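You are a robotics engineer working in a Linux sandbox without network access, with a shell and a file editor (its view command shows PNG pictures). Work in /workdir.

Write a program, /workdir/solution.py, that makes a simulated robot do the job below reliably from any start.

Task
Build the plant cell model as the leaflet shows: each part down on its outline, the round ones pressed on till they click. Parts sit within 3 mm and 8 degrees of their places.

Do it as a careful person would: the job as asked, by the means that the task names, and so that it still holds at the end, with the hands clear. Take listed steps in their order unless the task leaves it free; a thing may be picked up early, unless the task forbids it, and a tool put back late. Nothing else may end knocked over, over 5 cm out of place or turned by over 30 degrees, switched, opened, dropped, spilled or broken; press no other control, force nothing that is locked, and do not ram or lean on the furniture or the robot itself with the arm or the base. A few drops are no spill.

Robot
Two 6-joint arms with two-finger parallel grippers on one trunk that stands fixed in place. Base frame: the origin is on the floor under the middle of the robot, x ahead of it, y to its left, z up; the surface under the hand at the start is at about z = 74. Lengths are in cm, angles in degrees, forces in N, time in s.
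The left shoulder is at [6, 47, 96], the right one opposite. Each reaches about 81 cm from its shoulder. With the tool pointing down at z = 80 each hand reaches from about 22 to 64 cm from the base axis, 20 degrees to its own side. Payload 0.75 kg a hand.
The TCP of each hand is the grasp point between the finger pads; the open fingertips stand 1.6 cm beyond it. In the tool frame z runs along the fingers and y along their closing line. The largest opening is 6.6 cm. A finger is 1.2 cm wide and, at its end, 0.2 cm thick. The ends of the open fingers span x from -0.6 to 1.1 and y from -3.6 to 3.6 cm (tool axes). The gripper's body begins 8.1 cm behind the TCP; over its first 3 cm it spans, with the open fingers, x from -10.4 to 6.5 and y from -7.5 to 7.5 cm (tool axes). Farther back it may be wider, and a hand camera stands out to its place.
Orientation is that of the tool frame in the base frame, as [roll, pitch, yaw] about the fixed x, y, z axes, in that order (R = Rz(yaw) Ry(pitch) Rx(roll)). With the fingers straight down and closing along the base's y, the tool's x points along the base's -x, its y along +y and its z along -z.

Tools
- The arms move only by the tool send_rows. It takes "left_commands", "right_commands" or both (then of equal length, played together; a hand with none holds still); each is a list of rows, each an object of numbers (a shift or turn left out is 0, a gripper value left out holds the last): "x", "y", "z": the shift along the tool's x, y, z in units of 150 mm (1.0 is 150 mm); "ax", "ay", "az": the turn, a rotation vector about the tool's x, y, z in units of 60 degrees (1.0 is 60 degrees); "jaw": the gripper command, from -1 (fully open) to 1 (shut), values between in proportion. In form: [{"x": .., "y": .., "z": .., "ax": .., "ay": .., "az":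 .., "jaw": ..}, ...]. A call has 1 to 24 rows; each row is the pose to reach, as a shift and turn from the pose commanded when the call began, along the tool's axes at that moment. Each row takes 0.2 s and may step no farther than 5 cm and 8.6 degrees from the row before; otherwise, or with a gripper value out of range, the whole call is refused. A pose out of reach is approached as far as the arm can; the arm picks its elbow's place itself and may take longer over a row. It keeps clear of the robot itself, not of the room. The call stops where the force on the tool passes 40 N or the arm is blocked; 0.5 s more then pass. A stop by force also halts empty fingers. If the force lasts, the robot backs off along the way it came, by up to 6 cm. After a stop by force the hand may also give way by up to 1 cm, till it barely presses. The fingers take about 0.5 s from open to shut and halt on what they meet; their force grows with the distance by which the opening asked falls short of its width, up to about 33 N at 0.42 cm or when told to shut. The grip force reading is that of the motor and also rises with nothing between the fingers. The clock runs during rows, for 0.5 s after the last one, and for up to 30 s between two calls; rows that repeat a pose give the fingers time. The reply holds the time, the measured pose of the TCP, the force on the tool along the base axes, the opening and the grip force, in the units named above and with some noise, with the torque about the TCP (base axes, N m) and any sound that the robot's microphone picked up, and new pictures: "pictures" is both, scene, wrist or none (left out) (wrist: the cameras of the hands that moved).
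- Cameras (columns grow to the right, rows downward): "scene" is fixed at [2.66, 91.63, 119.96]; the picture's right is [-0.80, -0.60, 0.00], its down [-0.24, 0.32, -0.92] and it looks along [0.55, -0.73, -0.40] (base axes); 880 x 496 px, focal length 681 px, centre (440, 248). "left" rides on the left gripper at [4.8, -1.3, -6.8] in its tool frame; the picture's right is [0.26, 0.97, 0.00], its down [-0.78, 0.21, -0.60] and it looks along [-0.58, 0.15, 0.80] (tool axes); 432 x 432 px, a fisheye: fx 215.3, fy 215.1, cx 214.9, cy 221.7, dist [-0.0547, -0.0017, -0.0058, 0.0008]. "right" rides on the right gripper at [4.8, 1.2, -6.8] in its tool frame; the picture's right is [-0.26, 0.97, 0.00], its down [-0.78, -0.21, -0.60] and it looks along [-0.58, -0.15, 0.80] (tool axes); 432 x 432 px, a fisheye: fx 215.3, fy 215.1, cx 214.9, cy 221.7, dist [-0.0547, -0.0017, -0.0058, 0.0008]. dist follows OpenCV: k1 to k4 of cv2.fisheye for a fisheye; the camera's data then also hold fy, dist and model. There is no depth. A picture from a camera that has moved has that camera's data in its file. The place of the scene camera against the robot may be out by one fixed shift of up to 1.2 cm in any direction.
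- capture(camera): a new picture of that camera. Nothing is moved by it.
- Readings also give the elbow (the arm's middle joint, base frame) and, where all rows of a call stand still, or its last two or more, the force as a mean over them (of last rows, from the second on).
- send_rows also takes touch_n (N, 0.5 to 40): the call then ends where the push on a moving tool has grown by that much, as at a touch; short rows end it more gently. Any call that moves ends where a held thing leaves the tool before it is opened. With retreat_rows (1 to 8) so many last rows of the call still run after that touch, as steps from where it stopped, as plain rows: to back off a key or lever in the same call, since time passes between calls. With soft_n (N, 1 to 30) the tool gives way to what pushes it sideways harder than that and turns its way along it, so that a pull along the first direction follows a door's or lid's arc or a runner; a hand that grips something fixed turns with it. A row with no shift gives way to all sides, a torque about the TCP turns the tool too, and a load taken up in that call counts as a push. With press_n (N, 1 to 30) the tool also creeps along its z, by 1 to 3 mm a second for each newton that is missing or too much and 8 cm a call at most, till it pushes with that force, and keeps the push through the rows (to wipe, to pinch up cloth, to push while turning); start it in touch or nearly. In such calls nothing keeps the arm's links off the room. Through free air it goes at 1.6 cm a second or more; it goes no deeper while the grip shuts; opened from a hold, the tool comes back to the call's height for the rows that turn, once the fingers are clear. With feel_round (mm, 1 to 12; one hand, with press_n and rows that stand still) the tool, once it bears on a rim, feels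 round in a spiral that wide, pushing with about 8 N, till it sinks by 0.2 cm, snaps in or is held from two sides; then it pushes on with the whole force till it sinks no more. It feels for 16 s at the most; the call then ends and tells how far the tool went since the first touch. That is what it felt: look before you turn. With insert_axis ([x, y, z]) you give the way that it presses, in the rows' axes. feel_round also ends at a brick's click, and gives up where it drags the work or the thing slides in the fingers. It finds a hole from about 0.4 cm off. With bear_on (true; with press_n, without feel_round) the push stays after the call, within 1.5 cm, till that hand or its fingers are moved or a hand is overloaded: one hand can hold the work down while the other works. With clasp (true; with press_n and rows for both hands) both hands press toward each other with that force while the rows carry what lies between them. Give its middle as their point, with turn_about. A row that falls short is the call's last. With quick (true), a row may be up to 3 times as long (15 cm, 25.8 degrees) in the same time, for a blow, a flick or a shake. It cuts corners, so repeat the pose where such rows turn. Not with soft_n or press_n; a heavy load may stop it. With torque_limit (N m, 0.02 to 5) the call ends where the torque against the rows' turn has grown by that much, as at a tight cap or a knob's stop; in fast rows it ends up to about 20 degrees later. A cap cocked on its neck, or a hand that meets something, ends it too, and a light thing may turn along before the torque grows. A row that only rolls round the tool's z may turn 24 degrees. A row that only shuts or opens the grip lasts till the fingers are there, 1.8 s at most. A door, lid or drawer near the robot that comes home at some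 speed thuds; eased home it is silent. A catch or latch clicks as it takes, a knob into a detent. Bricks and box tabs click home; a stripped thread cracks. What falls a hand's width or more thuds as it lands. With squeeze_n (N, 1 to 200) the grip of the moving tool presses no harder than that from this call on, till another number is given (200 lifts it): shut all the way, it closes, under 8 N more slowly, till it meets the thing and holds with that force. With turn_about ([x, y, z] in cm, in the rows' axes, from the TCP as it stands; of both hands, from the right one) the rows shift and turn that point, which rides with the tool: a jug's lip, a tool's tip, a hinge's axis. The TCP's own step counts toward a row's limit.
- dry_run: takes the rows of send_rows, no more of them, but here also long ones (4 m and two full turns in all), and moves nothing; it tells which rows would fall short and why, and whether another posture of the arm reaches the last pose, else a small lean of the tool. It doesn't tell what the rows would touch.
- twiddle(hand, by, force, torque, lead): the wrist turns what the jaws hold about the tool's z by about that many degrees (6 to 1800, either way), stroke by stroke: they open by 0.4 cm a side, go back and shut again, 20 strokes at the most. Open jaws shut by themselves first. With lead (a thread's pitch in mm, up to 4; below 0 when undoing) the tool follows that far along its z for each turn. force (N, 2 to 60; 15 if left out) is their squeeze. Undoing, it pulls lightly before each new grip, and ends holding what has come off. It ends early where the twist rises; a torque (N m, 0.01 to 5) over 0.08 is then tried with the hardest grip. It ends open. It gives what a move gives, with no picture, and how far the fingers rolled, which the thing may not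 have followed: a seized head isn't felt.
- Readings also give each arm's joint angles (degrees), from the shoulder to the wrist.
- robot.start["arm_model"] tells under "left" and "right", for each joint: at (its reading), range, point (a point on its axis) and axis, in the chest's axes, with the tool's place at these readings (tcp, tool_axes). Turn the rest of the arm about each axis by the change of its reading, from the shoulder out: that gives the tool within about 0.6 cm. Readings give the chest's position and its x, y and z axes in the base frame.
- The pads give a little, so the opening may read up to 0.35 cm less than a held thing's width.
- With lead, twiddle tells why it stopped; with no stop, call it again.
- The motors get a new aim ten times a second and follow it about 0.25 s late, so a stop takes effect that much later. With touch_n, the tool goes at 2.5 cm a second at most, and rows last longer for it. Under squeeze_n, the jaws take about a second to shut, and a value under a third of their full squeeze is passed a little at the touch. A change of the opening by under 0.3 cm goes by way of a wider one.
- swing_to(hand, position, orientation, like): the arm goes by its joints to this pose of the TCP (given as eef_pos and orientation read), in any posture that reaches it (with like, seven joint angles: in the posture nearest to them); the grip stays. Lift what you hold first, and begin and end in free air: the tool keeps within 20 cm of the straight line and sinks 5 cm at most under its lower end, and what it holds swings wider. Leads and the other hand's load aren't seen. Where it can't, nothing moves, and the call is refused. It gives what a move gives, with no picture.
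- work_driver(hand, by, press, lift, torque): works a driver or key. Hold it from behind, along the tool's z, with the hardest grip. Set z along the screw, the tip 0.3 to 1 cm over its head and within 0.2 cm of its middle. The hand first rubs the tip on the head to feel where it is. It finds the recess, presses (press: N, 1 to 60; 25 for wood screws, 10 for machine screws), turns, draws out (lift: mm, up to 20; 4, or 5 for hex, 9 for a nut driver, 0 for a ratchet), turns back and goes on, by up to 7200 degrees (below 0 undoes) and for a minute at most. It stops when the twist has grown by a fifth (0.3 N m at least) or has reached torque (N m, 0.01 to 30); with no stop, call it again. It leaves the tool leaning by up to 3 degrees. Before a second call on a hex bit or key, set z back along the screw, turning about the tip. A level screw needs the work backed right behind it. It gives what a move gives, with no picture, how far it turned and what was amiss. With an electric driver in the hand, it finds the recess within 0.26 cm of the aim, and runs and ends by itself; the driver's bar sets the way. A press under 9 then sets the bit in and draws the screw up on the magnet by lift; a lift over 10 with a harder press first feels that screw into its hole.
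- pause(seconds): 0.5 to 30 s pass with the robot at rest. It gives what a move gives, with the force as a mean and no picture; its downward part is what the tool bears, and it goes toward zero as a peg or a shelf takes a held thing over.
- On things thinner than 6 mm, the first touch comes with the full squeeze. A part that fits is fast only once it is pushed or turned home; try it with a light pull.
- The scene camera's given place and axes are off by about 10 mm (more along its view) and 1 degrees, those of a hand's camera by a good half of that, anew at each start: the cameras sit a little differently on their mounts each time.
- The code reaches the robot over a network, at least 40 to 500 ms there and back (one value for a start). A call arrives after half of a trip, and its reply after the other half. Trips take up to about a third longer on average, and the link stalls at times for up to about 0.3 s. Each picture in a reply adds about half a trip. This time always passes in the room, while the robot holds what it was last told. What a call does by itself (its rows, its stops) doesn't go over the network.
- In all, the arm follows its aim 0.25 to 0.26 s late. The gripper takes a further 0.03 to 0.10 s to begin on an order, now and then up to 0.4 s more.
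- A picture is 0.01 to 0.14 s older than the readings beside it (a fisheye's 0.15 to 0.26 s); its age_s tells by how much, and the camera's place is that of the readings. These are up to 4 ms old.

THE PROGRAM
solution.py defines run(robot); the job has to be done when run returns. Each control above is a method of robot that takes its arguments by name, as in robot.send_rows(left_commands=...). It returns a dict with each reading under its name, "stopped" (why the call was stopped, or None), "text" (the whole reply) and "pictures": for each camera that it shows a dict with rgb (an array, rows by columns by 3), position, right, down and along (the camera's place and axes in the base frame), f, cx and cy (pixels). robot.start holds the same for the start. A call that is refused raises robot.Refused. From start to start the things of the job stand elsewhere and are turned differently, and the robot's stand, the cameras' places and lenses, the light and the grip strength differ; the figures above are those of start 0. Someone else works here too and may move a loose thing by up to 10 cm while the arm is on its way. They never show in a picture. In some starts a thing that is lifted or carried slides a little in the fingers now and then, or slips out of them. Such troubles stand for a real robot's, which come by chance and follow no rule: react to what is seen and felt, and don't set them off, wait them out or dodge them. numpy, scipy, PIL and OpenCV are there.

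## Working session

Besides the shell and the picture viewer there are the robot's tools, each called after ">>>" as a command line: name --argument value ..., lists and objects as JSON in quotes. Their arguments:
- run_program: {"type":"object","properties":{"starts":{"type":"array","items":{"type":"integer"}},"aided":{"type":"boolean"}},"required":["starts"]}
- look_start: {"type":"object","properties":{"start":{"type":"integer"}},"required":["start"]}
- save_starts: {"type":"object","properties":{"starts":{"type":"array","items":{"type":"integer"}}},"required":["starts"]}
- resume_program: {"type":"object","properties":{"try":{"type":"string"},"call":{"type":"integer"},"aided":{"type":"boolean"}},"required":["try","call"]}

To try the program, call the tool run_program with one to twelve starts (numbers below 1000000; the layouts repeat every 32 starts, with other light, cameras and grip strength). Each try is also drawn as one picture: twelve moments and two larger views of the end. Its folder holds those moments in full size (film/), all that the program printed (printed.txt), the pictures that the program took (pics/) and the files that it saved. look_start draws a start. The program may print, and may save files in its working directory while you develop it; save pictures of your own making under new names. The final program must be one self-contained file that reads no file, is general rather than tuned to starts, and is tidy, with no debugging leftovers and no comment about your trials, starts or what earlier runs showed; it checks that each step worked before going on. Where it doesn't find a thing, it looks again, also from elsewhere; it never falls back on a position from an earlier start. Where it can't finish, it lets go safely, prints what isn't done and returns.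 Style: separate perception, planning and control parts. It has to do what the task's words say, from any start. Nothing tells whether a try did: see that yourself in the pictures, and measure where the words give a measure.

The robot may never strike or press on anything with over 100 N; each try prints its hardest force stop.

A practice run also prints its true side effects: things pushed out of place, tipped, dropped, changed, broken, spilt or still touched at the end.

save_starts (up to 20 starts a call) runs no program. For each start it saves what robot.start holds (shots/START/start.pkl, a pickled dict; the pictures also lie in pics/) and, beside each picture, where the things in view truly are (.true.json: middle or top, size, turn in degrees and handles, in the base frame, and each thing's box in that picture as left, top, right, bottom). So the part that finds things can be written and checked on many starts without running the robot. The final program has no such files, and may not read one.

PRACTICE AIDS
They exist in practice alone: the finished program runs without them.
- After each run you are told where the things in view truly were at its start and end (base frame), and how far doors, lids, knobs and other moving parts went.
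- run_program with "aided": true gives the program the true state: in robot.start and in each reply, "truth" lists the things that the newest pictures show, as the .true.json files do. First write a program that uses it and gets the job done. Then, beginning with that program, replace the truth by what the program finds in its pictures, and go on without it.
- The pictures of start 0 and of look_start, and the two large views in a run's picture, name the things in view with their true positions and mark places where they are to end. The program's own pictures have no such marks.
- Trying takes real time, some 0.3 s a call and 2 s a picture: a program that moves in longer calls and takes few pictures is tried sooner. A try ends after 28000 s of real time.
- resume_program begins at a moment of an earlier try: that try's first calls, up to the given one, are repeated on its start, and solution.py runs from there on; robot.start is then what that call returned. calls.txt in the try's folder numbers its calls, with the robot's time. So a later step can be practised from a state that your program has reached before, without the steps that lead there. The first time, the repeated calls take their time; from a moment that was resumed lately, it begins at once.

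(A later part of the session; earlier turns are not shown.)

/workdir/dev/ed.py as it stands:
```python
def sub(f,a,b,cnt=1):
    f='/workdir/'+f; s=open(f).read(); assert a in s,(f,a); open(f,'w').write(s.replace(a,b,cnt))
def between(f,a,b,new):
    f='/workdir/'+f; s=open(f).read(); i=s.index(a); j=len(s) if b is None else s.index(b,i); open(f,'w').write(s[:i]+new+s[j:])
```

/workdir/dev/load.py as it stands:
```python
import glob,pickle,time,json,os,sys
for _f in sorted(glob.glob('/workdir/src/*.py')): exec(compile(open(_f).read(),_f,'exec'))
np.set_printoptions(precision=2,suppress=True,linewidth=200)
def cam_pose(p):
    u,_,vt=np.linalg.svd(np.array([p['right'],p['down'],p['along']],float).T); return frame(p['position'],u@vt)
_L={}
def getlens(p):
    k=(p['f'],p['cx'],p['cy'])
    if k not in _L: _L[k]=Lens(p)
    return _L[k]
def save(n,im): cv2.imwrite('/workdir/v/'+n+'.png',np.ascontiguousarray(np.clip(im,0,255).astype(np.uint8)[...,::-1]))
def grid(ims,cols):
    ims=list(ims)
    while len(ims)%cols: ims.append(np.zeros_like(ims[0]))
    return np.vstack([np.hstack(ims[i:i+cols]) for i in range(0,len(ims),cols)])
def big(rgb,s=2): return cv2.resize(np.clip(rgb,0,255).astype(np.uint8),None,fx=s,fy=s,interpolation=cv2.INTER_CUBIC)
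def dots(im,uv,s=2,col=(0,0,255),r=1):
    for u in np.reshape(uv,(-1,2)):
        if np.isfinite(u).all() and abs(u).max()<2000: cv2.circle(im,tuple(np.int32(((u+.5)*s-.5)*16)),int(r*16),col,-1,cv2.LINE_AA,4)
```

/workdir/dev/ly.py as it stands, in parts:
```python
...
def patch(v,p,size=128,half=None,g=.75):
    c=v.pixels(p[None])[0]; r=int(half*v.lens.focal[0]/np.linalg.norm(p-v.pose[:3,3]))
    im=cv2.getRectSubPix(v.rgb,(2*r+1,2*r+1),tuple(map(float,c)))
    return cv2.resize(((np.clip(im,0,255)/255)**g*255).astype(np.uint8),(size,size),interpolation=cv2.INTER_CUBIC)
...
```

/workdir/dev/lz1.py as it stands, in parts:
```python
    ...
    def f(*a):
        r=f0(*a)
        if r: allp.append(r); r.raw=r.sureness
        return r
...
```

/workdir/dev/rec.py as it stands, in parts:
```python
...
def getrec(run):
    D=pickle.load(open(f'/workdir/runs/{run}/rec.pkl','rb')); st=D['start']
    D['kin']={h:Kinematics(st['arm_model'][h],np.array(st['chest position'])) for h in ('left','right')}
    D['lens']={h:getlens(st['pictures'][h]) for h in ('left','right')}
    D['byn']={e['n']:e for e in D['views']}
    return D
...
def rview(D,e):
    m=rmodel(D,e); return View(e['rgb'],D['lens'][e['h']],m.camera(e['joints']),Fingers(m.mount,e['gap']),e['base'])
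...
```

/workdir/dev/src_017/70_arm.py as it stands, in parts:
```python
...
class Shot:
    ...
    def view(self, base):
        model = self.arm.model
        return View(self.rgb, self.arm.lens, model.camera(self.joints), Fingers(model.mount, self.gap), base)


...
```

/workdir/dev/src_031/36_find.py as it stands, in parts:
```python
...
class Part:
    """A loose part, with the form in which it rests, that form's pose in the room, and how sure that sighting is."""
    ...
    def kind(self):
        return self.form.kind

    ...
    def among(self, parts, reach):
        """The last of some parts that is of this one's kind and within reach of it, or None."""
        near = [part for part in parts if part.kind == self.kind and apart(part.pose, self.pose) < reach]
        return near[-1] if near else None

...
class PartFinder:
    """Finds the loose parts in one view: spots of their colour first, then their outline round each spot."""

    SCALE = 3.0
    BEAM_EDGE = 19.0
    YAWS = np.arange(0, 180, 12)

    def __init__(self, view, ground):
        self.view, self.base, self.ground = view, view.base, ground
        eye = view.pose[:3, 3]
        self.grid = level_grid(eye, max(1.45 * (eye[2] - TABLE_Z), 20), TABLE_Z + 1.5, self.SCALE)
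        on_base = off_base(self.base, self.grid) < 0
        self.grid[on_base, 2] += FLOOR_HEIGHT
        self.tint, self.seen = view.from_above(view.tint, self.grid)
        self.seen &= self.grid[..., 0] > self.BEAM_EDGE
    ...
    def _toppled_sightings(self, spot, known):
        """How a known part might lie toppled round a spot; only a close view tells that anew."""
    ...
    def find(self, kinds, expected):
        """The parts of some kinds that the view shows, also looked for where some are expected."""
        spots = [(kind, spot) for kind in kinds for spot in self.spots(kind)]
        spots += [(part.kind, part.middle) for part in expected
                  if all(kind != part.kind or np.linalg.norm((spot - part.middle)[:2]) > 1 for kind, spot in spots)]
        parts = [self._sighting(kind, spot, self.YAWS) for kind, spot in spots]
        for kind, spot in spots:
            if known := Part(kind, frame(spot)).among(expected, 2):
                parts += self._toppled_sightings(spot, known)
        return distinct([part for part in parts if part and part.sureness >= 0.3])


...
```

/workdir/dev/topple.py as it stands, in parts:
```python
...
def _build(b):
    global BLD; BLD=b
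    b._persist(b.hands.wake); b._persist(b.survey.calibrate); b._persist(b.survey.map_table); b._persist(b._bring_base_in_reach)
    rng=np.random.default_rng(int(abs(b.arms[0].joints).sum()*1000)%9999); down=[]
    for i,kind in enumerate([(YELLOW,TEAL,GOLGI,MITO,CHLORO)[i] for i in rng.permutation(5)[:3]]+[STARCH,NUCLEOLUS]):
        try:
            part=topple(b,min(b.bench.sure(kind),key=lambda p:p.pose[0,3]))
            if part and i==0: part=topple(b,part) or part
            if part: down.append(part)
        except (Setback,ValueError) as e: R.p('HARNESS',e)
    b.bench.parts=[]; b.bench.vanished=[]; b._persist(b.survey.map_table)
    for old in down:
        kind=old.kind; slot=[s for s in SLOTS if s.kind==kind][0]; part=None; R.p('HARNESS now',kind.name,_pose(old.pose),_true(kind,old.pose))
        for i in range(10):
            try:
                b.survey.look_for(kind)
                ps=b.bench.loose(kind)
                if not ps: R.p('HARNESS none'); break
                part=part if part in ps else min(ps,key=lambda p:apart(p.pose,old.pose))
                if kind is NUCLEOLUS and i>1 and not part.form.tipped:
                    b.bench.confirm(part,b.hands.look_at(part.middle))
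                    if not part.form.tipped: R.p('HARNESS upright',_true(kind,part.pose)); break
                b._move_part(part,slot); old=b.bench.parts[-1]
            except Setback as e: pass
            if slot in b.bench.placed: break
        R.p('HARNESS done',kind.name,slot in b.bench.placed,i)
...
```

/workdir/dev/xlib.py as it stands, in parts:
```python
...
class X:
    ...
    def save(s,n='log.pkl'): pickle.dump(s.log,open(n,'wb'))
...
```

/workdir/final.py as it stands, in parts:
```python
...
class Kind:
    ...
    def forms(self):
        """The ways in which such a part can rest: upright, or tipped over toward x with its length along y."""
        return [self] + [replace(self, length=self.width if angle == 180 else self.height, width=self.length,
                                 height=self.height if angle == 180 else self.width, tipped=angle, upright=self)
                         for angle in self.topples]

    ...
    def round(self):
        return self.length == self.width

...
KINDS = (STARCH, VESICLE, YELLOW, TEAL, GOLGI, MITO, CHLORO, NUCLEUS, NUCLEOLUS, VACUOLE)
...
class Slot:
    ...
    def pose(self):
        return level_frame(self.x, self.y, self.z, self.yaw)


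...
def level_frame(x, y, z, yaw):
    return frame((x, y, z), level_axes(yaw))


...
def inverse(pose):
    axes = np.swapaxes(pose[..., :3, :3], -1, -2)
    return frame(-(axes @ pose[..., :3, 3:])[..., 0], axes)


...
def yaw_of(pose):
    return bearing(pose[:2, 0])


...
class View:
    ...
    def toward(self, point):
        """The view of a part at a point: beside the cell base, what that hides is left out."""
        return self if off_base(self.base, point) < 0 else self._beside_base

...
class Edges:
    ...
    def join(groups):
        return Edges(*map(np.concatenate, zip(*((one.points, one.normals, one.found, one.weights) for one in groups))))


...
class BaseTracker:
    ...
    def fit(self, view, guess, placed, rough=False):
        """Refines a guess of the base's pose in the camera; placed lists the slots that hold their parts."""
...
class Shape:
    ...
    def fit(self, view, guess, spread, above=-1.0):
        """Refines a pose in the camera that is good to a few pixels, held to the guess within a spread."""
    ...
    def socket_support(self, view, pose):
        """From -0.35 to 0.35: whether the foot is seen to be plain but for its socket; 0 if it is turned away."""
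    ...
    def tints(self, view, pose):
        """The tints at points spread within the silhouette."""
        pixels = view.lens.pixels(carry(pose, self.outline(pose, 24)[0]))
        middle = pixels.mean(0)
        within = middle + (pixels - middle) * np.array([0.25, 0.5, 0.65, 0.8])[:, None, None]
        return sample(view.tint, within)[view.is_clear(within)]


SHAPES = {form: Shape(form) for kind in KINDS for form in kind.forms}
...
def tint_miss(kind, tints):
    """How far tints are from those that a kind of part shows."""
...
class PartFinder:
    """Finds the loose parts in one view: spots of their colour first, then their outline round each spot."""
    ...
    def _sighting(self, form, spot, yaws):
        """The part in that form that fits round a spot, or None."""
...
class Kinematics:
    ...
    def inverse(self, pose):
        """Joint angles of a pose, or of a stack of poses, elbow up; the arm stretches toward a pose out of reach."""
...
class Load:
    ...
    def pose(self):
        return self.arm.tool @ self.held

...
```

```bash
cd /workdir; for s in 1 4; do echo == $s; awk '/TOPPLED/{print} /HARNESS now/{f=1} f' runs/032_start$s/log.txt | grep -v "settle\|inhand\|sight\|hover\|lower\|stand\|held\|seat\|FIT\|snap" | cut -c1-135; done
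```

```text
== 1
 102  264 TOPPLED mitochondrion 90 (46.6,-27.0,74.60 y60 l0)
 113  291 TOPPLED mitochondrion 180 (50.0,-26.9,74.60 y90 l0)
 126  323 TOPPLED chloroplast 90 (47.2,-32.0,74.60 y0 l0)
 138  353 TOPPLED golgi body 90 (36.3,-24.7,74.00 y75 l0)
 149  378 TOPPLED starch grain 90 (35.4,-30.4,74.00 y30 l0)
 162  411 TOPPLED nucleolus 90 (43.6,26.8,74.60 y-60 l0)
 179  455 HARNESS now mitochondrion (50.0,-26.9,74.60 y90 l0) TRUE [49.8, -26.6] z74.6 y-180 l180
 179  455 TAKE mitochondrion right (50.1,-26.5,74.69 y0 l0) h-90 t35 skew 90 gap 5.3/0.62 cost 8.7
 181  464 SETBACK take the mitochondrion doesn't rest as it seemed to
 181  464 TAKE ~180mitochondrion right (50.1,-26.5,74.66 y-90 l0) h90 t35 skew 0 gap 5.3/0.62 cost 4.2
 189  486 SET (46.0,-24.0,75.34 y-90 l68) h90 t-33
 193  499 TAKE ~90mitochondrion right (46.0,-22.9,74.60 y-90 l0) h90 t35 skew 0 gap 5.3/0.62 cost 2.2
 200  513 SET (46.0,-24.0,75.40 y-90 l68) h90 t-33
 204  525 TAKE mitochondrion right (46.1,-22.8,74.60 y0 l0) h-90 t35 skew 90 gap 5.3/0.62 cost 8.8
 212  543 SET (52.0,6.0,74.09 y135 l6) h44 t41
 217  556 TAKE mitochondrion left (52.0,6.0,74.00 y135 l0) h-45 t15 skew 0 gap 3.7/0.62 cost 0.6
 236  594   OK 6 TRUE [43.6, 13.4] z76.0 y-59 l0 slot[0.03 0.08] 0
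 236  594 HARNESS done mitochondrion True 4
 236  594 HARNESS now chloroplast (47.2,-32.0,74.60 y0 l0) TRUE [46.2, -32.0] z74.6 y-88 l90
 236  594 TAKE chloroplast right (46.5,-31.7,74.58 y95 l0) h-85 t40 skew 0 gap 4.1/0.62 cost 9.6
 239  605 SETBACK take the chloroplast doesn't rest as it seemed to
 239  605 TAKE ~90chloroplast right (46.5,-31.8,74.50 y2 l0) h2 t-20 skew 0 gap 6.0/0.62 cost 2.5
 246  622 SET (48.0,-30.0,75.40 y105 l68) h105 t47
 251  636 TAKE chloroplast right (48.3,-31.1,74.60 y-165 l0) h-75 t30 skew -90 gap 6.0/0.62 cost 9.3
 260  658 SET (54.0,4.0,74.11 y-45 l6) h45 t36
 265  672 TAKE chloroplast left (54.1,4.1,74.00 y-45 l0) h-45 t20 skew 0 gap 4.1/0.62 cost 1.3
 291  722   OK 9 TRUE [44.0, 7.6] z76.0 y99 l0 slot[0.03 0.07] 0
 291  722 HARNESS done chloroplast True 3
 291  722 HARNESS now golgi body (36.3,-24.7,74.00 y75 l0) TRUE [36.0, -25.1] z73.9 y163 l90
 291  722 TAKE golgi body right (36.4,-24.5,73.70 y162 l0) h-18 t0 skew 0 gap 3.8/0.62 cost 0.8
 294  731 SETBACK take the golgi body wasn't seen where it was
 294  731 LOOK FOR golgi body
 296  736 TAKE ~90golgi body right (26.6,-24.8,74.03 y-100 l0) h80 t0 skew 0 gap 6.6/0.62 cost 5.1
 303  751 SET (46.0,-22.0,74.60 y120 l0) h-60 t-0
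 308  766 TAKE ~90golgi body right (46.0,-22.0,74.60 y120 l0) h-60 t35 skew 0 gap 6.6/0.62 cost 2.1
 310  769 SETBACK take the golgi body has moved
 310  769 TAKE ~90golgi body right (46.1,-21.9,74.62 y-59 l0) h121 t35 skew 0 gap 6.6/0.62 cost 2.1
 318  791 SET (46.0,-26.0,75.43 y-105 l68) h76 t-33
 322  803 TAKE golgi body right (46.4,-24.5,74.60 y-15 l0) h-15 t0 skew 0 gap 4.7/0.62 cost 0.1
 344  846   OK 5 TRUE [29.9, 2.4] z76.0 y101 l0 slot[-0.02 -0.01] 0
 344  846 HARNESS done golgi body True 4
 344  846 HARNESS now starch grain (35.4,-30.4,74.00 y30 l0) TRUE [35.2, -28.8] z73.3 y78 l114
 344  846 TAKE starch grain right (35.7,-28.6,73.99 y-1 l0) h-61 t20 skew -0 gap 4.2/0.38 cost 1.5
 347  854 SETBACK take the starch grain doesn't rest as it seemed to
 347  854 TAKE ~115starch grain right (35.6,-28.5,74.12 y2 l0) h-178 t55 skew 0 gap 4.2/0.38 cost 4.0
 350  868 SETBACK take the starch grain doesn't rest as it seemed to
 350  868 TAKE starch grain right (34.1,-28.6,74.10 y2 l0) h-103 t20 skew 0 gap 4.2/0.38 cost 1.9
 354  883 SETBACK take the starch grain doesn't rest as it seemed to
 354  883 TAKE ~90starch grain right (35.5,-28.8,73.74 y15 l4) h180 t54 skew -0 gap 4.3/0.38 cost 7.7
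 358  899 SETBACK take the starch grain doesn't rest as it seemed to
 358  899 TAKE ~115starch grain right (35.7,-28.7,74.00 y0 l0) h-180 t50 skew 0 gap 4.2/0.38 cost 7.8
 360  903 SETBACK take the starch grain doesn't rest as it seemed to
 360  903 TAKE starch grain right (34.2,-28.5,74.04 y0 l0) h45 t-20 skew 0 gap 4.2/0.38 cost 2.6
 363  912 SETBACK take the starch grain doesn't rest as it seemed to
 363  912 TAKE ~115starch grain right (35.6,-28.5,74.01 y1 l0) h166 t50 skew -0 gap 4.3/0.58 cost 10.0
 371  932 SET (46.0,-26.0,75.93 y-90 l84) h90 t-34
 376  946 TAKE starch grain right (46.2,-24.2,74.60 y-0 l0) h120 t20 skew -0 gap 4.2/0.38 cost 1.4
 417 1020   OK 0 TRUE [40.1, 7.1] z77.4 y-41 l1 slot[-0.14  0.07] 48
 417 1020 HARNESS done starch grain True 7
 417 1020 HARNESS now nucleolus (43.6,26.8,74.60 y-60 l0) TRUE [44.0, 26.6] z74.2 y33 l90
 417 1020 TAKE nucleolus left (44.0,26.5,74.71 y0 l0) h0 t0 skew 0 gap 3.8/0.38 cost 0.0
 420 1029 SETBACK take the nucleolus doesn't rest as it seemed to
 420 1029 TAKE ~90nucleolus left (44.2,26.8,74.38 y-58 l0) h-58 t0 skew 0 gap 3.8/0.38 cost 6.4
 422 1035 SETBACK take the nucleolus doesn't rest as it seemed to
 424 1039 TAKE ~90nucleolus left (44.2,26.7,74.30 y-58 l0) h-58 t0 skew 0 gap 3.8/0.38 cost 8.4
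 426 1044 SETBACK take the nucleolus doesn't rest as it seemed to
 428 1048 TAKE ~90nucleolus left (44.3,26.7,74.32 y-58 l0) h32 t0 skew -0 gap 3.8/0.38 cost 8.8
 435 1064 SET (54.0,30.0,74.58 y-105 l0) h-15 t-0
 439 1075 TAKE ~90nucleolus left (54.1,29.9,74.60 y-105 l0) h75 t50 skew 0 gap 3.8/0.38 cost 3.4
 446 1092 SET (48.0,30.0,75.47 y120 l84) h-60 t-34
 453 1111 HARNESS upright TRUE [48.3, 28.9] z74.6 y-117 l0
 453 1111 HARNESS done nucleolus False 5
 454 1116 END placed 4 real 1299 cpu 76 pics 134
== 4
 100  235 TOPPLED yellow reticulum 90 (50.3,18.3,74.60 y75 l0)
 114  269 TOPPLED yellow reticulum 180 (51.0,17.5,74.60 y-165 l0)
 129  307 TOPPLED golgi body 90 (46.3,-40.0,74.60 y-0 l0)
 142  335 TOPPLED chloroplast 90 (45.1,-32.3,74.60 y-15 l0)
 157  365 TOPPLED starch grain 90 (37.1,-42.8,74.00 y15 l0)
 172  397 TOPPLED nucleolus 90 (38.0,20.8,74.00 y-45 l0)
 189  437 HARNESS now yellow reticulum (51.0,17.5,74.60 y-165 l0) TRUE [51.1, 18.0] z74.6 y107 l180
 189  437 TAKE yellow reticulum left (51.3,17.4,74.19 y105 l0) h-75 t0 skew 0 gap 3.9/0.62 cost 0.0
 192  446 SETBACK take the yellow reticulum doesn't rest as it seemed to
 192  446 TAKE ~180yellow reticulum left (51.3,17.6,74.71 y16 l0) h31 t-20 skew 15 gap 6.3/0.62 cost 4.7
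 202  466 SET (48.0,20.0,75.43 y15 l68) h21 t48
 207  478 TAKE ~90yellow reticulum left (47.0,19.6,74.60 y15 l0) h15 t-20 skew 0 gap 6.4/0.62 cost 2.6
 209  484 SETBACK take the yellow reticulum has moved
 209  484 TAKE ~90yellow reticulum left (46.7,19.3,74.61 y-165 l0) h15 t35 skew 0 gap 6.4/0.62 cost 2.3
 216  498 SET (48.0,20.0,75.40 y75 l68) h-105 t-33
 221  512 TAKE yellow reticulum left (47.8,18.7,74.60 y165 l0) h-15 t0 skew 0 gap 3.9/0.62 cost 0.0
 224  518 SETBACK take the yellow reticulum doesn't rest as it seemed to
 224  518 TAKE ~180yellow reticulum left (47.6,18.6,74.75 y-104 l0) h76 t35 skew 0 gap 6.4/0.62 cost 2.2
 231  534 SET (48.0,20.0,75.43 y75 l68) h-105 t-33
 236  548 TAKE ~90yellow reticulum left (47.8,18.8,74.60 y75 l0) h-105 t35 skew 0 gap 6.4/0.62 cost 2.2
 244  563 SET (48.0,20.0,75.40 y75 l68) h-105 t-33
 248  574 TAKE yellow reticulum left (47.8,18.9,74.60 y165 l0) h-15 t0 skew 0 gap 3.9/0.62 cost 0.0
 281  627   OK 3 TRUE [29.5, -0.7] z76.0 y90 l0 slot[-0.   0.1] 0
 281  627 HARNESS done yellow reticulum True 7
 281  627 HARNESS now golgi body (46.3,-40.0,74.60 y-0 l0) TRUE [46.5, -39.8] z74.6 y-88 l0
 281  627 TAKE golgi body right (45.8,-39.9,74.39 y93 l0) h93 t0 skew 0 gap 4.7/0.62 cost 0.0
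 301  664   OK 5 TRUE [30.6, -8.1] z76.0 y-80 l0 slot[-0.   0.1] 0
 301  664 HARNESS done golgi body True 0
 301  664 HARNESS now chloroplast (45.1,-32.3,74.60 y-15 l0) TRUE [45.7, -32.2] z74.6 y63 l90
 301  664 TAKE chloroplast right (45.0,-32.7,74.15 y62 l0) h62 t-10 skew 0 gap 4.1/0.62 cost 0.3
 303  669 SETBACK take the chloroplast doesn't rest as it seemed to
 303  669 TAKE ~90chloroplast right (45.3,-32.5,74.49 y151 l5) h151 t-25 skew 0 gap 6.0/0.62 cost 2.9
 310  684 SET (56.0,-32.0,75.40 y-75 l68) h-75 t48
 315  699 TAKE chloroplast right (55.8,-30.7,74.60 y15 l0) h15 t10 skew 0 gap 4.1/0.62 cost 0.3
 317  704 SETBACK take the chloroplast doesn't rest as it seemed to
 317  704 TAKE ~180chloroplast right (55.8,-30.9,74.73 y104 l0) h-76 t35 skew 0 gap 6.0/0.62 cost 2.1
 324  719 SET (46.0,-32.0,75.53 y-120 l68) h60 t-33
 329  732 TAKE ~90chloroplast right (46.6,-30.9,74.60 y-120 l0) h60 t35 skew 0 gap 6.0/0.62 cost 2.5
 337  748 SET (46.0,-32.0,75.40 y-120 l68) h60 t-33
 341  759 TAKE chloroplast right (46.7,-30.9,74.60 y-30 l0) h-30 t-10 skew 0 gap 4.1/0.62 cost 0.3
 371  808 SETBACK run the chloroplast can't be brought over its place
 384  827   OK 9 TRUE [44.7, -3.2] z76.0 y-82 l0 slot[0.1 0.1] 0
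 384  827 HARNESS done chloroplast True 5
 384  827 HARNESS now starch grain (37.1,-42.8,74.00 y15 l0) TRUE [38.4, -41.4] z73.3 y-45 l114
 384  827 TAKE starch grain right (37.5,-41.4,74.16 y-0 l0) h-0 t0 skew 0 gap 4.2/0.38 cost 0.0
 386  833 SETBACK take the starch grain doesn't rest as it seemed to
 386  833 TAKE ~115starch grain right (37.9,-41.6,74.00 y20 l0) h20 t0 skew 0 gap 4.2/0.58 cost 10.3
 401  856 SETBACK take the fingers didn't get round the starch grain
 401  856 TAKE ~115starch grain right (37.9,-41.6,74.04 y19 l0) h4 t0 skew -0 gap 4.3/0.38 cost 11.7
 411  871 SET (44.0,-42.0,74.59 y-60 l0) h-68 t0
 415  881 TAKE ~115starch grain right (44.0,-42.0,74.60 y-60 l0) h120 t50 skew 0 gap 4.2/0.38 cost 3.4
 418  892 SETBACK take the starch grain has moved
 418  892 TAKE ~115starch grain right (44.0,-40.9,74.55 y-37 l3) h128 t53 skew -0 gap 4.3/0.38 cost 5.2
 420  896 SETBACK take the starch grain has moved
 420  896 TAKE ~115starch grain right (42.9,-40.0,74.53 y-128 l3) h52 t42 skew 0 gap 4.2/0.38 cost 4.6
 422  902 SETBACK take the starch grain wasn't seen where it was
 422  902 LOOK FOR starch grain
 439  950 TAKE ~115starch grain right (44.3,-41.9,74.34 y-48 l0) h132 t45 skew 0 gap 4.2/0.38 cost 3.7
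 442  959 SETBACK take the starch grain wasn't seen where it was
 442  959 TAKE ~115starch grain right (43.2,-40.2,74.64 y-148 l0) h32 t-0 skew 0 gap 4.2/0.38 cost 7.3
 445  968 SETBACK take the starch grain doesn't rest as it seemed to
 445  968 TAKE starch grain right (44.1,-41.6,74.87 y-148 l0) h-43 t0 skew -0 gap 4.2/0.38 cost 0.0
 447  973 SETBACK take the starch grain doesn't rest as it seemed to
 447  973 TAKE ~115starch grain right (44.2,-42.0,74.50 y-49 l0) h131 t45 skew 0 gap 4.2/0.38 cost 5.6
 450  983 SETBACK take the starch grain doesn't rest as it seemed to
 450  983 HARNESS done starch grain False 9
 450  983 HARNESS now nucleolus (38.0,20.8,74.00 y-45 l0) TRUE [38.8, 21.0] z73.6 y-140 l116
 450  983 TAKE nucleolus left (39.1,20.9,74.05 y-1 l0) h-1 t10 skew 0 gap 3.8/0.38 cost 0.2
 454  995 SETBACK take the nucleolus doesn't rest as it seemed to
 454  995 TAKE ~115nucleolus left (39.0,20.8,74.16 y-44 l0) h-44 t10 skew 0 gap 2.9/0.38 cost 9.5
 469 1019 SETBACK take the fingers didn't get round the nucleolus
 469 1019 TAKE ~115nucleolus left (39.1,20.9,74.18 y-43 l0) h-133 t0 skew 0 gap 2.9/0.38 cost 11.4
 476 1032 SET (38.0,22.0,73.99 y0 l0) h-89 t-0
 480 1042 TAKE ~115nucleolus left (38.0,22.0,74.00 y-0 l0) h180 t50 skew 0 gap 3.8/0.38 cost 3.5
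 488 1057 SET (44.0,20.0,75.71 y90 l84) h-90 t-34
 495 1073 HARNESS upright TRUE [44.0, 18.6] z74.6 y18 l0
 495 1073 HARNESS done nucleolus False 4
 496 1077 END placed 3 real 1330 cpu 79 pics 149
```

```bash
cd /workdir; for s in 7 10; do echo == $s; awk '/TOPPLED/{print} /HARNESS now/{f=1} f' runs/032_start$s/log.txt | grep -v "settle\|inhand\|sight\|hover\|lower\|stand\|held\|seat\|FIT\|snap" | cut -c1-120 | sed 's/SETBACK take/!/; s/ doesn.t rest as it seemed to/ FORM/; s/skew .*gap/g/'; done
```

```text
== 7
 108  256 TOPPLED chloroplast 90 (45.7,-19.8,74.60 y150 l0)
 120  285 TOPPLED chloroplast 180 (47.4,-22.8,74.60 y120 l0)
 150  352 TOPPLED teal reticulum 90 (34.2,29.7,74.00 y-60 l0)
 162  377 TOPPLED yellow reticulum 90 (45.9,31.5,74.60 y-105 l0)
 175  407 TOPPLED starch grain 90 (45.3,-28.8,74.60 y15 l0)
 188  438 TOPPLED nucleolus 90 (43.1,25.2,74.60 y-90 l0)
 205  480 HARNESS now chloroplast (47.4,-22.8,74.60 y120 l0) TRUE [48.0, -23.2] z74.6 y-152 l180
 205  480 TAKE chloroplast right (47.6,-23.0,74.92 y28 l0) h-62 t35 g 6.0/0.62 cost 9.2
 207  488 ! the chloroplast FORM
 207  488 TAKE ~180chloroplast right (47.5,-23.1,74.59 y-61 l0) h104 t35 g 6.0/0.62 cost 5.2
 215  508 SET (52.0,-26.0,75.53 y105 l68) h-81 t-33
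 220  522 TAKE ~90chloroplast right (52.4,-27.2,74.60 y105 l0) h-75 t35 g 6.0/0.62 cost 2.0
 228  536 SET (44.0,-20.0,75.40 y-90 l68) h90 t-33
 233  550 TAKE chloroplast right (44.0,-18.7,74.60 y-0 l0) h-0 t35 g 4.1/0.62 cost 7.3
 292  648   OK 9 TRUE [45.1, 6.5] z76.0 y-82 l0 slot[0. 0.] 0
 292  648 HARNESS done chloroplast True 3
 292  648 HARNESS now teal reticulum (34.2,29.7,74.00 y-60 l0) TRUE [35.5, 28.8] z74.0 y31 l90
 292  648 TAKE teal reticulum left (34.9,28.7,73.65 y32 l0) h32 t0 g 4.2/0.62 cost 0.0
 295  657 ! the teal reticulum FORM
 295  657 TAKE ~90teal reticulum left (34.7,28.9,74.04 y-60 l0) h120 t40 g 6.6/0.62 cost 2.7
 302  671 SET (34.0,30.0,74.83 y150 l68) h-30 t-28
 307  685 TAKE teal reticulum left (35.2,29.3,74.00 y-120 l0) h-120 t0 g 4.2/0.62 cost 0.0
 327  718   OK 4 TRUE [34.0, 11.1] z76.0 y-98 l0 slot[ 0. -0.] 0
 327  718 HARNESS done teal reticulum True 2
 327  718 HARNESS now yellow reticulum (45.9,31.5,74.60 y-105 l0) TRUE [46.8, 31.2] z74.6 y165 l90
 327  718 TAKE yellow reticulum left (46.0,31.5,74.26 y163 l0) h-17 t-0 g 3.9/0.62 cost 0.0
 329  724 ! the yellow reticulum FORM
 329  724 TAKE ~90yellow reticulum left (46.0,31.4,74.71 y74 l0) h-106 t35 g 6.4/0.62 cost 2.1
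 331  732 ! the yellow reticulum has moved
 331  732 TAKE ~90yellow reticulum left (46.0,31.6,74.57 y-105 l0) h75 t35 g 6.4/0.62 cost 2.1
 339  753 SET (44.0,36.0,75.40 y165 l68) h-16 t-33
 344  766 TAKE yellow reticulum left (45.1,35.8,74.60 y-105 l0) h-105 t0 g 3.9/0.62 cost 0.0
 375  817   OK 3 TRUE [29.9, 8.9] z76.0 y91 l0 slot[-0. -0.] 1
 375  817 HARNESS done yellow reticulum True 3
 375  817 HARNESS now starch grain (45.3,-28.8,74.60 y15 l0) TRUE [46.7, -26.7] z74.4 y-150 l90
 375  817 TAKE starch grain right (46.2,-26.4,74.45 y-0 l0) h-75 t20 g 4.2/0.38 cost 1.1
 378  827 ! the starch grain FORM
 378  827 TAKE ~90starch grain right (46.2,-26.6,74.52 y-59 l0) h121 t45 g 4.2/0.58 cost 6.6
 386  847 SET (44.0,-28.0,75.62 y120 l84) h-60 t-39
 391  862 TAKE starch grain right (44.6,-29.0,74.60 y-150 l0) h-75 t20 g 4.2/0.38 cost 1.1
 412  899   OK 0 TRUE [41.3, 6.0] z77.5 y154 l0 slot[-0.1  0.1] 64
 412  899 HARNESS done starch grain True 2
 412  899 HARNESS now nucleolus (43.1,25.2,74.60 y-90 l0) TRUE [44.7, 25.0] z74.4 y-2 l90
 412  899 TAKE nucleolus left (43.9,25.4,74.59 y-0 l0) h60 t0 g 3.8/0.38 cost 0.0
 415  908 ! the nucleolus FORM
 415  908 TAKE ~90nucleolus left (43.9,25.1,74.61 y-91 l0) h89 t45 g 3.8/0.38 cost 5.7
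 422  922 SET (46.0,36.0,75.47 y90 l84) h-90 t-39
 429  941 HARNESS upright TRUE [46.8, 35.1] z74.6 y168 l0
 429  941 HARNESS done nucleolus False 2
 430  945 END placed 4 real 1142 cpu 57 pics 125
== 10
  82  187 TOPPLED chloroplast 90 (45.1,-41.7,74.60 y15 l0)
 117  265 TOPPLED chloroplast 180 (50.7,-32.8,74.60 y60 l0)
 130  294 TOPPLED yellow reticulum 90 (45.3,19.7,74.60 y-15 l0)
 144  327 TOPPLED mitochondrion 90 (44.6,-37.8,74.60 y15 l0)
 185  422 TOPPLED nucleolus 90 (32.9,-39.2,74.00 y90 l0)
 202  465 HARNESS now chloroplast (50.7,-32.8,74.60 y60 l0) TRUE [50.9, -32.3] z74.6 y-31 l180
 202  465 TAKE chloroplast right (51.0,-32.9,74.58 y149 l0) h-31 t-10 g 4.1/0.62 cost 0.4
 205  474 ! the chloroplast FORM
 205  474 TAKE ~180chloroplast right (50.9,-32.8,74.62 y-121 l0) h59 t35 g 6.0/0.62 cost 2.4
 213  490 SET (26.0,-26.0,74.93 y-135 l68) h45 t-33
 218  502 TAKE ~90chloroplast right (26.8,-25.2,74.00 y-135 l0) h45 t0 g 6.0/0.62 cost 5.1
 226  515 SET (34.0,-28.0,74.00 y-45 l0) h135 t0
 231  528 TAKE ~90chloroplast right (34.1,-28.1,74.00 y-45 l0) h135 t35 g 6.0/0.62 cost 2.3
 238  539 SET (28.0,-28.0,74.80 y-120 l68) h59 t-33
 243  552 TAKE chloroplast right (28.6,-26.9,74.00 y-30 l0) h-30 t-10 g 4.1/0.62 cost 0.4
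 266  590   OK 9 TRUE [45.4, -3.5] z76.0 y-86 l0 slot[-0.13  0.02] 0
 266  590 HARNESS done chloroplast True 4
 266  590 HARNESS now yellow reticulum (45.3,19.7,74.60 y-15 l0) TRUE [44.2, 20.2] z74.6 y-103 l90
 266  590 TAKE yellow reticulum left (44.7,19.7,74.63 y84 l0) h-96 t0 g 3.9/0.62 cost 0.0
 270  602 ! the yellow reticulum FORM
 270  602 TAKE ~90yellow reticulum left (44.5,19.7,74.29 y-13 l0) h-13 t-20 g 6.4/0.62 cost 2.5
 278  618 ! the grip on the yellow reticulum didn't hold
 278  618 TAKE ~90yellow reticulum left (44.7,19.9,74.09 y-13 l0) h-13 t-20 g 6.4/0.62 cost 4.5
 289  635 ! the grip on the yellow reticulum didn't hold
 289  635 TAKE ~90yellow reticulum left (44.7,20.0,74.12 y-13 l0) h-13 t-20 g 6.4/0.62 cost 6.5
 299  649 SET (44.0,20.0,75.40 y75 l68) h75 t48
 304  661 TAKE yellow reticulum left (43.7,18.9,74.60 y165 l0) h-15 t0 g 3.9/0.62 cost 0.0
 333  708   OK 3 TRUE [30.4, -0.2] z76.0 y-94 l0 slot[0.02 0.02] 0
 333  708 HARNESS done yellow reticulum True 4
 333  708 HARNESS now mitochondrion (44.6,-37.8,74.60 y15 l0) TRUE [44.6, -37.4] z74.6 y-75 l90
 333  708 TAKE mitochondrion right (44.5,-37.7,74.49 y101 l0) h-79 t25 g 3.7/0.62 cost 4.9
 336  718 ! the mitochondrion FORM
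 336  718 TAKE ~90mitochondrion right (44.6,-37.9,74.60 y15 l0) h15 t-20 g 5.3/0.62 cost 2.5
 343  734 SET (52.0,-34.0,75.40 y-90 l68) h-90 t48
 348  746 TAKE mitochondrion right (52.1,-32.9,74.60 y0 l0) h0 t20 g 3.7/0.62 cost 5.0
 355  760 SET (34.0,12.0,74.17 y60 l6) h60 t26
 359  771 TAKE mitochondrion left (34.1,12.0,74.00 y60 l0) h-120 t15 g 3.7/0.62 cost 0.5
 382  813   OK 6 TRUE [45.4, 2.2] z76.0 y-64 l0 slot[-0.02 -0.08] 0
 382  813 HARNESS done mitochondrion True 3
 382  813 HARNESS now nucleolus (32.9,-39.2,74.00 y90 l0) TRUE [32.1, -38.1] z73.4 y17 l116
 382  813 TAKE nucleolus right (32.0,-38.7,74.24 y0 l0) h15 t-10 g 3.8/0.38 cost 0.6
 385  821 ! the nucleolus FORM
 385  821 TAKE ~115nucleolus right (32.1,-38.4,73.92 y91 l0) h-89 t50 g 3.8/0.38 cost 3.7
 396  841 SET (44.0,-30.0,75.71 y-135 l84) h45 t-34
 403  858 HARNESS upright TRUE [44.8, -28.4] z74.6 y105 l0
 403  858 HARNESS done nucleolus False 2
 404  862 END placed 3 real 1036 cpu 60 pics 123
```

```bash
cd /workdir/dev; cat > lz7.py <<'E'
from ly import *
ims=[]; Ds={}
for a in sys.argv[1:]:
    r,n,kn=a.split(':'); run='032_start'+r; D=Ds.get(run) or getrec(run); Ds={run:D}
    e=max([e for e in D['views'] if e['n']<=int(n)],key=lambda e:e['n']); v=rview(D,e); k=[k for k in KINDS if k.name.startswith(kn)][0]
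    t=min([t for t in e['truth'] if k.name in t['name']],key=lambda t:np.linalg.norm(np.array(t['centre'])-v.pose[:3,3])); c=np.array(t['centre'])
    F=PartFinder(v,lambda p:74.6 if c[2]>75.3 else 74); out=[]
    for form in k.forms:
        for h in range(0,form.period,180):
            p=F._sighting(form,c,h+F.YAWS)
            if p:
                cp=inverse(v.pose)@p.pose; sh=SHAPES[form]; out.append((p.sureness,form.tipped,round(yaw_of(p.pose)),sh.socket_support(v,cp),sh.fit(v,cp,(.01,.01,.01,.1,.1,.1)).support,tint_miss(k,sh.tints(v,cp).mean(0))))
    print(a,t['tilt'],t['yaw'],' '.join(f"{b}/{y}:{s:.2f}(s{so:.2f} f{f:.2f} c{m:.2f})" for s,b,y,so,f,m in out))
    im=patch(v,c,150,k.length/2+1.2); cv2.putText(im,a,(1,10),0,.4,(255,255,255),1); ims.append(im)
save('a',grid(ims,8))
E
python3 lz7.py 1:350:st 1:354:st 1:358:st 1:360:st 4:418:st 4:420:st 4:422:st 4:442:st 4:445:st 4:450:st 4:209:ye 4:303:ch 1:422:nucleol 1:426:nucleol 1:310:go 7:331:ye
```

```text
1:350:st 114 78.0 0/0:0.69(s-0.00 f0.69 c0.00) 90/-3:0.61(s-0.00 f0.61 c0.00) 90/-74:0.67(s-0.00 f0.66 c0.00) 115/167:0.72(s-0.23 f0.62 c0.00) 115/-170:0.62(s-0.22 f0.64 c0.00)
1:354:st 114 78.0 0/-1:0.61(s-0.00 f0.61 c0.00) 90/15:0.98(s-0.00 f0.98 c0.00) 90/-165:0.37(s-0.00 f0.39 c0.00) 115/-3:0.71(s0.00 f0.71 c0.00) 115/-92:0.47(s-0.35 f0.47 c0.00)
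1:358:st 114 78.0 0/1:0.55(s-0.00 f0.55 c0.00) 90/-5:0.64(s-0.00 f0.67 c0.00) 90/-72:0.53(s-0.00 f0.53 c0.00) 115/164:0.62(s-0.19 f0.62 c0.00) 115/-103:0.52(s-0.00 f0.52 c0.00)
1:360:st 114 78.0 0/0:0.62(s-0.00 f0.62 c0.00) 90/-5:0.67(s-0.00 f0.67 c0.00) 90/-83:0.67(s-0.00 f0.69 c0.00) 115/167:0.69(s-0.20 f0.67 c0.00) 115/-173:0.70(s-0.19 f0.70 c0.00)
4:418:st 114 -126.0 0/1:0.59(s-0.00 f0.62 c0.02) 90/-2:0.44(s-0.00 f0.45 c0.03) 90/-130:0.49(s-0.00 f0.50 c0.02) 115/84:0.38(s-0.27 f0.40 c0.03) 115/-153:0.46(s-0.00 f0.44 c0.02)
4:420:st 114 -126.0 0/1:0.36(s-0.00 f0.38 c0.03) 90/5:0.45(s-0.00 f0.47 c0.03) 90/-115:0.50(s-0.00 f0.52 c0.02) 115/120:0.38(s0.02 f0.39 c0.03) 115/-156:0.33(s-0.00 f0.36 c0.02)
4:422:st 114 -126.0 0/0:0.40(s-0.00 f0.44 c0.02) 90/72:0.39(s-0.28 f0.40 c0.02) 90/-80:0.79(s0.00 f0.81 c0.02) 115/12:0.41(s-0.35 f0.38 c0.02) 115/-50:0.80(s0.09 f0.82 c0.02)
4:442:st 114 -126.0 0/0:0.54(s-0.00 f0.55 c0.02) 90/3:0.44(s-0.00 f0.45 c0.02) 90/-42:0.46(s0.00 f0.47 c0.02) 115/129:0.58(s-0.32 f0.56 c0.02) 115/-148:0.58(s-0.00 f0.62 c0.02)
4:445:st 114 -126.0 0/0:0.51(s-0.00 f0.52 c0.03) 90/134:0.44(s-0.00 f0.48 c0.04) 90/-163:0.47(s-0.00 f0.50 c0.04) 115/111:0.44(s-0.00 f0.50 c0.04) 115/-49:0.84(s0.35 f0.93 c0.04)
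4:450:st 114 -126.0 0/0:0.61(s-0.00 f0.64 c0.02) 90/1:0.50(s-0.00 f0.52 c0.02) 90/-46:0.47(s0.00 f0.52 c0.02) 115/129:0.53(s-0.29 f0.56 c0.02) 115/-149:0.55(s-0.00 f0.55 c0.02)
4:209:ye 90 105.0 0/108:0.53(s-0.00 f0.55 c0.01) 90/14:0.64(s-0.00 f0.64 c0.01) 90/-166:0.78(s-0.00 f0.83 c0.01) 180/12:0.53(s-0.35 f0.56 c0.01) 180/-168:0.53(s-0.35 f0.55 c0.01)
4:303:ch 90 63.0 0/58:0.45(s-0.00 f0.48 c0.04) 90/151:0.89(s-0.00 f0.80 c0.01) 90/-28:0.84(s-0.00 f0.97 c0.01) 180/149:0.45(s-0.35 f0.48 c0.04) 180/-31:0.44(s-0.35 f0.47 c0.04)
1:422:nucleol 90 33.0 0/0:0.75(s-0.00 f0.75 c0.02) 90/125:0.59(s-0.00 f0.61 c0.03) 90/-153:0.60(s-0.00 f0.64 c0.03) 115/67:0.43(s-0.00 f0.39 c0.04) 115/-170:0.37(s-0.00 f0.38 c0.02)
1:426:nucleol 90 33.0 0/0:0.76(s-0.00 f0.78 c0.03) 90/121:0.60(s-0.00 f0.64 c0.03) 90/-153:0.66(s-0.00 f0.69 c0.03) 115/72:0.42(s-0.00 f0.44 c0.03) 115/-171:0.36(s-0.00 f0.41 c0.03)
1:310:go 90 30.0 0/36:0.42(s0.00 f0.46 c0.05) 90/121:0.85(s-0.00 f0.98 c0.06) 90/-59:0.84(s0.35 f0.96 c0.06) 180/123:0.49(s-0.20 f0.55 c0.05) 180/-57:0.49(s-0.21 f0.55 c0.05)
7:331:ye 90 165.0 0/164:0.56(s-0.00 f0.57 c0.02) 90/75:0.95(s-0.00 f0.98 c0.03) 90/-105:0.95(s0.35 f0.98 c0.03) 180/74:0.63(s-0.35 f0.64 c0.02) 180/-106:0.60(s-0.35 f0.62 c0.02)
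```

View /workdir/v/a.png

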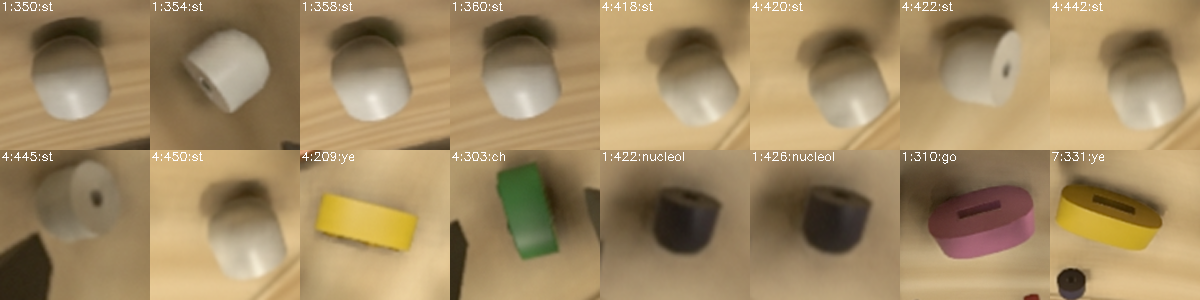

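```bash
cd /workdir/dev; cat > e43.py <<'E'
from ed import *
between('src/36_find.py','    def _toppled_sightings(','    def find(','''    def _toppled_sightings(self, spot, known):
        """How a known part might lie toppled round a spot; only a close view tells that anew, best by its socket."""
        close = np.linalg.norm(spot - self.view.pose[:3, 3]) < 20
        guesses = [(form, half + self.YAWS, 0.93) for form in known.kind.forms[1:] for half in (0, 180) if close]
        if known.form.tipped:
            guesses.append((known.form, yaw_of(known.pose) + np.arange(-12, 13, 6), 1.2))
        for form, yaws, trust in guesses:
            if part := self._sighting(form, spot, yaws):
                socket = close * SHAPES[form].socket_support(self.view.toward(spot), inverse(self.view.pose) @ part.pose)
                part.sureness *= trust + socket
                if part.sureness > 0.4 and trust + socket > 0.8:
                    yield part

''')
E
python3 e43.py
cat > lz8.py <<'E'
from ly import *
Ds={}
for a in sys.argv[1:]:
    r,n,kn,tip,yaw=a.split(':'); run='032_start'+r; D=Ds.get(run) or getrec(run); Ds={run:D}
    e=max([e for e in D['views'] if e['n']<=int(n)],key=lambda e:e['n']); v=rview(D,e); k=[k for k in KINDS if k.name.startswith(kn)][0]
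    t=min([t for t in e['truth'] if k.name in t['name']],key=lambda t:np.linalg.norm(np.array(t['centre'])-v.pose[:3,3])); c=np.array(t['centre']); z=74.6 if c[2]>75.3 else 74
    kn=Part([f for f in k.forms if f.tipped==int(tip)][0],level_frame(c[0]+.2,c[1],z,float(yaw)))
    ps=PartFinder(v,lambda p:z).find([k],[kn]); p=kn.among(ps[::-1],2.5)
    print(a,p and (p.form.tipped,round(yaw_of(p.pose)),round(p.sureness,2),p.pose[:3,3]-c))
E
python3 lz8.py 1:350:st:115:2 1:354:st:0:2 1:358:st:90:15 1:360:st:115:0 4:418:st:115:-60 4:422:st:115:-50 4:442:st:115:-48 4:450:st:115:-49 4:209:ye:90:15 1:422:nucleol:90:-58 1:426:nucleol:90:-58 1:310:go:90:120 7:331:ye:90:74; OMP_NUM_THREADS=1 python3 lz1.py
```

```text
1:350:st:115:2 (115, 1, np.float64(1.11), array([ 0.49,  0.13, -1.11]))
1:354:st:0:2 (90, 15, np.float64(0.91), array([ 0.3 ,  0.01, -1.36]))
1:358:st:90:15 (90, 6, np.float64(0.73), array([-0.29,  0.24, -1.17]))
1:360:st:115:0 (115, 1, np.float64(1.12), array([ 0.45,  0.12, -1.12]))
4:418:st:115:-60 (115, -45, np.float64(0.7), array([-0.84,  0.85, -1.22]))
4:422:st:115:-50 (90, -82, np.float64(0.61), array([ 0.08,  0.16, -1.46]))
4:442:st:115:-48 (115, -49, np.float64(0.87), array([-0.57, -0.03, -0.94]))
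4:450:st:115:-49 (115, -49, np.float64(0.88), array([-0.58, -0.03, -0.94]))
4:209:ye:90:15 (90, 14, np.float64(0.91), array([ 0.12, -0.35, -0.94]))
1:422:nucleol:90:-58 (90, -57, np.float64(1.05), array([ 0.26,  0.09, -1.29]))
1:426:nucleol:90:-58 (90, -57, np.float64(1.05), array([ 0.23,  0.11, -1.28]))
1:310:go:90:120 (90, -59, np.float64(1.07), array([ 0.29,  0.32, -1.28]))
7:331:ye:90:74 (90, -105, np.float64(1.21), array([-0.76,  0.36, -0.93]))
{'FP': 0, 'MISS': 0, 'ANG': 4, 'WAY': 1, 'NONE': 1} of 161 425 cpu 0.43741200131058017 1.0533415680000004
ANG start1:180 nucle 115 e52 a-75 90/25:0.69 0/29:0.61 90/112:0.58 115/113:0.56
ANG start4:74 starc 115 e75 a-116 90/-0:0.86 90/-1:0.86 115/-8:0.76 115/-8:0.76
ANG start7:59 starc 115 e66 a96 90/-14:0.82 115/-2:0.74 115/-107:0.59 0/-90:0.54
ANG start7:62 starc 115 e67 a-98 90/12:0.81 115/-2:0.72 115/105:0.58 90/104:0.54
WAY start2:153 nucle 90 e57 a46 90/-98:0.56 0/0:0.52 90/180:0.52 115/-93:0.50
NONE start4:61 starc 115 e51 a8 90/-7:0.13 90/-14:0.10 0/-0:0.00 90/166:0.00
upright margins [-0.06  0.02  0.05  0.05  0.06  0.07  0.07  0.07  0.08  0.1   0.1   0.11  0.13  0.14  0.14  0.14]
others toppled 0 upright 63
```

```bash
cd /workdir/dev; python3 - <<'E'
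from ed import *
sub('src/36_find.py','''        guesses = [(form, half + self.YAWS, 0.93) for form in known.kind.forms[1:] for half in (0, 180) if close]
''','''        sectors = np.arange(0, 360, 12).reshape(6, -1) if close else ()
        guesses = [(form, yaws, 0.93) for form in known.kind.forms[1:] for yaws in sectors]
''')
sub('src/36_find.py','''    YAWS = np.arange(0, 180, 12)
''','')
sub('src/36_find.py','self._sighting(kind, spot, self.YAWS)','self._sighting(kind, spot, np.arange(0, 180, 12))')
E
OMP_NUM_THREADS=1 python3 lz1.py
```

```text
{'FP': 0, 'MISS': 0, 'ANG': 3, 'WAY': 0, 'NONE': 1} of 161 425 cpu 0.5333437927081912 1.2895964239999955
ANG start4:74 starc 115 e75 a-116 90/-0:0.86 90/-1:0.86 115/-8:0.76 115/-8:0.76
ANG start7:59 starc 115 e66 a96 90/-14:0.82 115/-2:0.74 115/-107:0.59 0/-90:0.54
ANG start7:62 starc 115 e67 a-98 90/12:0.81 90/14:0.77 115/-2:0.72 115/105:0.58
NONE start4:61 starc 115 e51 a8 90/-7:0.13 90/-1:0.11 90/-14:0.10 90/-14:0.10
upright margins [-0.06  0.02  0.05  0.05  0.06  0.07  0.07  0.07  0.08  0.09  0.1   0.1   0.1   0.11  0.13  0.14]
others toppled 0 upright 63
```

```bash
cd /workdir/dev; cat > lz9.py <<'E'
from show import *
C=pickle.load(open('cands.pkl','rb')); U=[];T=[]
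for d in C:
    u=max([c['sure'] for c in d['c'] if not c['tip']],default=0); ts=[c for c in d['c'] if c['tip'] and c['sure']>.8*c['raw']]; t=max([c['sure'] for c in ts],default=0)
    (T if d['tip'] else U).append((round(t/max(u,.01),2),d['kind'][:4],d['run'][9:]+':'+str(d['n']),round(u,2)))
print(*[tuple(map(str,x)) for x in sorted(U)[::-1][:14]],sep='\n'); print(); print(*[tuple(map(str,x)) for x in sorted(T)[:14]],sep='\n')
E
python3 lz9.py
```

```text
('0.95', 'star', '142:76', '0.87')
('0.94', 'vesi', '163:96', '0.92')
('0.93', 'vesi', '172:97', '0.88')
('0.93', 'vesi', '160:117', '1.0')
('0.93', 'nucl', '160:486', '1.0')
('0.93', 'nucl', '144:419', '0.98')
('0.92', 'vesi', '165:103', '1.0')
('0.9', 'vesi', '145:100', '0.86')
('0.9', 'nucl', '162:445', '0.99')
('0.89', 'teal', '144:151', '0.95')
('0.88', 'teal', '134:203', '0.53')
('0.88', 'star', '163:58', '0.83')
('0.87', 'vesi', '134:135', '0.86')
('0.86', 'vesi', '169:78', '0.98')

('1.12', 'star', '2:63', '0.76')
('1.16', 'vesi', '4:120', '0.6')
('1.17', 'golg', '4:273', '0.51')
('1.19', 'star', '2:68', '0.53')
('1.21', 'vesi', '1:142', '0.52')
('1.24', 'yell', '2:211', '0.62')
('1.26', 'nucl', '2:164', '0.72')
('1.26', 'vesi', '1:129', '0.55')
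('1.27', 'nucl', '7:164', '0.73')
('1.32', 'nucl', '7:159', '0.7')
('1.32', 'yell', '1:353', '0.49')
('1.32', 'yell', '7:216', '0.56')
('1.35', 'mito', '7:305', '0.39')
('1.35', 'mito', '7:320', '0.56')
```

```bash
cd /workdir; sed -i 's/(form, yaws, 0.93)/(form, yaws, 0.9)/' src/36_find.py; sed -i 's/rng.permutation(5)\[:3\]\]+\[STARCH,NUCLEOLUS\]/rng.permutation(5)[:2]]+[STARCH,NUCLEOLUS,VESICLE]/' dev/topple.py; ./mk.sh dev/topple.py; python3 dev/lint.py | head -2; cat dev/drop.py
```

```text
2711 solution.py
lines 2577 over120: [(932, 121)]
no docstring: []
# ---- development only: my own drops, to see how parts land ----
RNG=None; DROP=None
_send0=Arm._send
def _send(s,steps,gap=None,**o):
    global DROP
    if DROP is not None and len(steps)>3:
        k=int(RNG.integers(2,len(steps))); w=DROP; DROP=None
        rows=[dict(zip(("x","y","z","ax","ay","az"),(st/(15,15,15,60,60,60)).tolist())) for st in steps[:k+2]]
        for r in rows[k-1:]: r['jaw']=float(np.clip(1-2*(w+.6)/WIDEST_GAP,-1,1))
        s._call(s.robot.send_rows,**{s.side+'_commands':rows})
        R.p('DROPPED at',_pose(s.tool),'row',k,'of',len(steps))
        s.stopped='the thing has left the tool'; s._lose_aim(); return False
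    return _send0(s,steps,gap,**o)
Arm._send=_send
```

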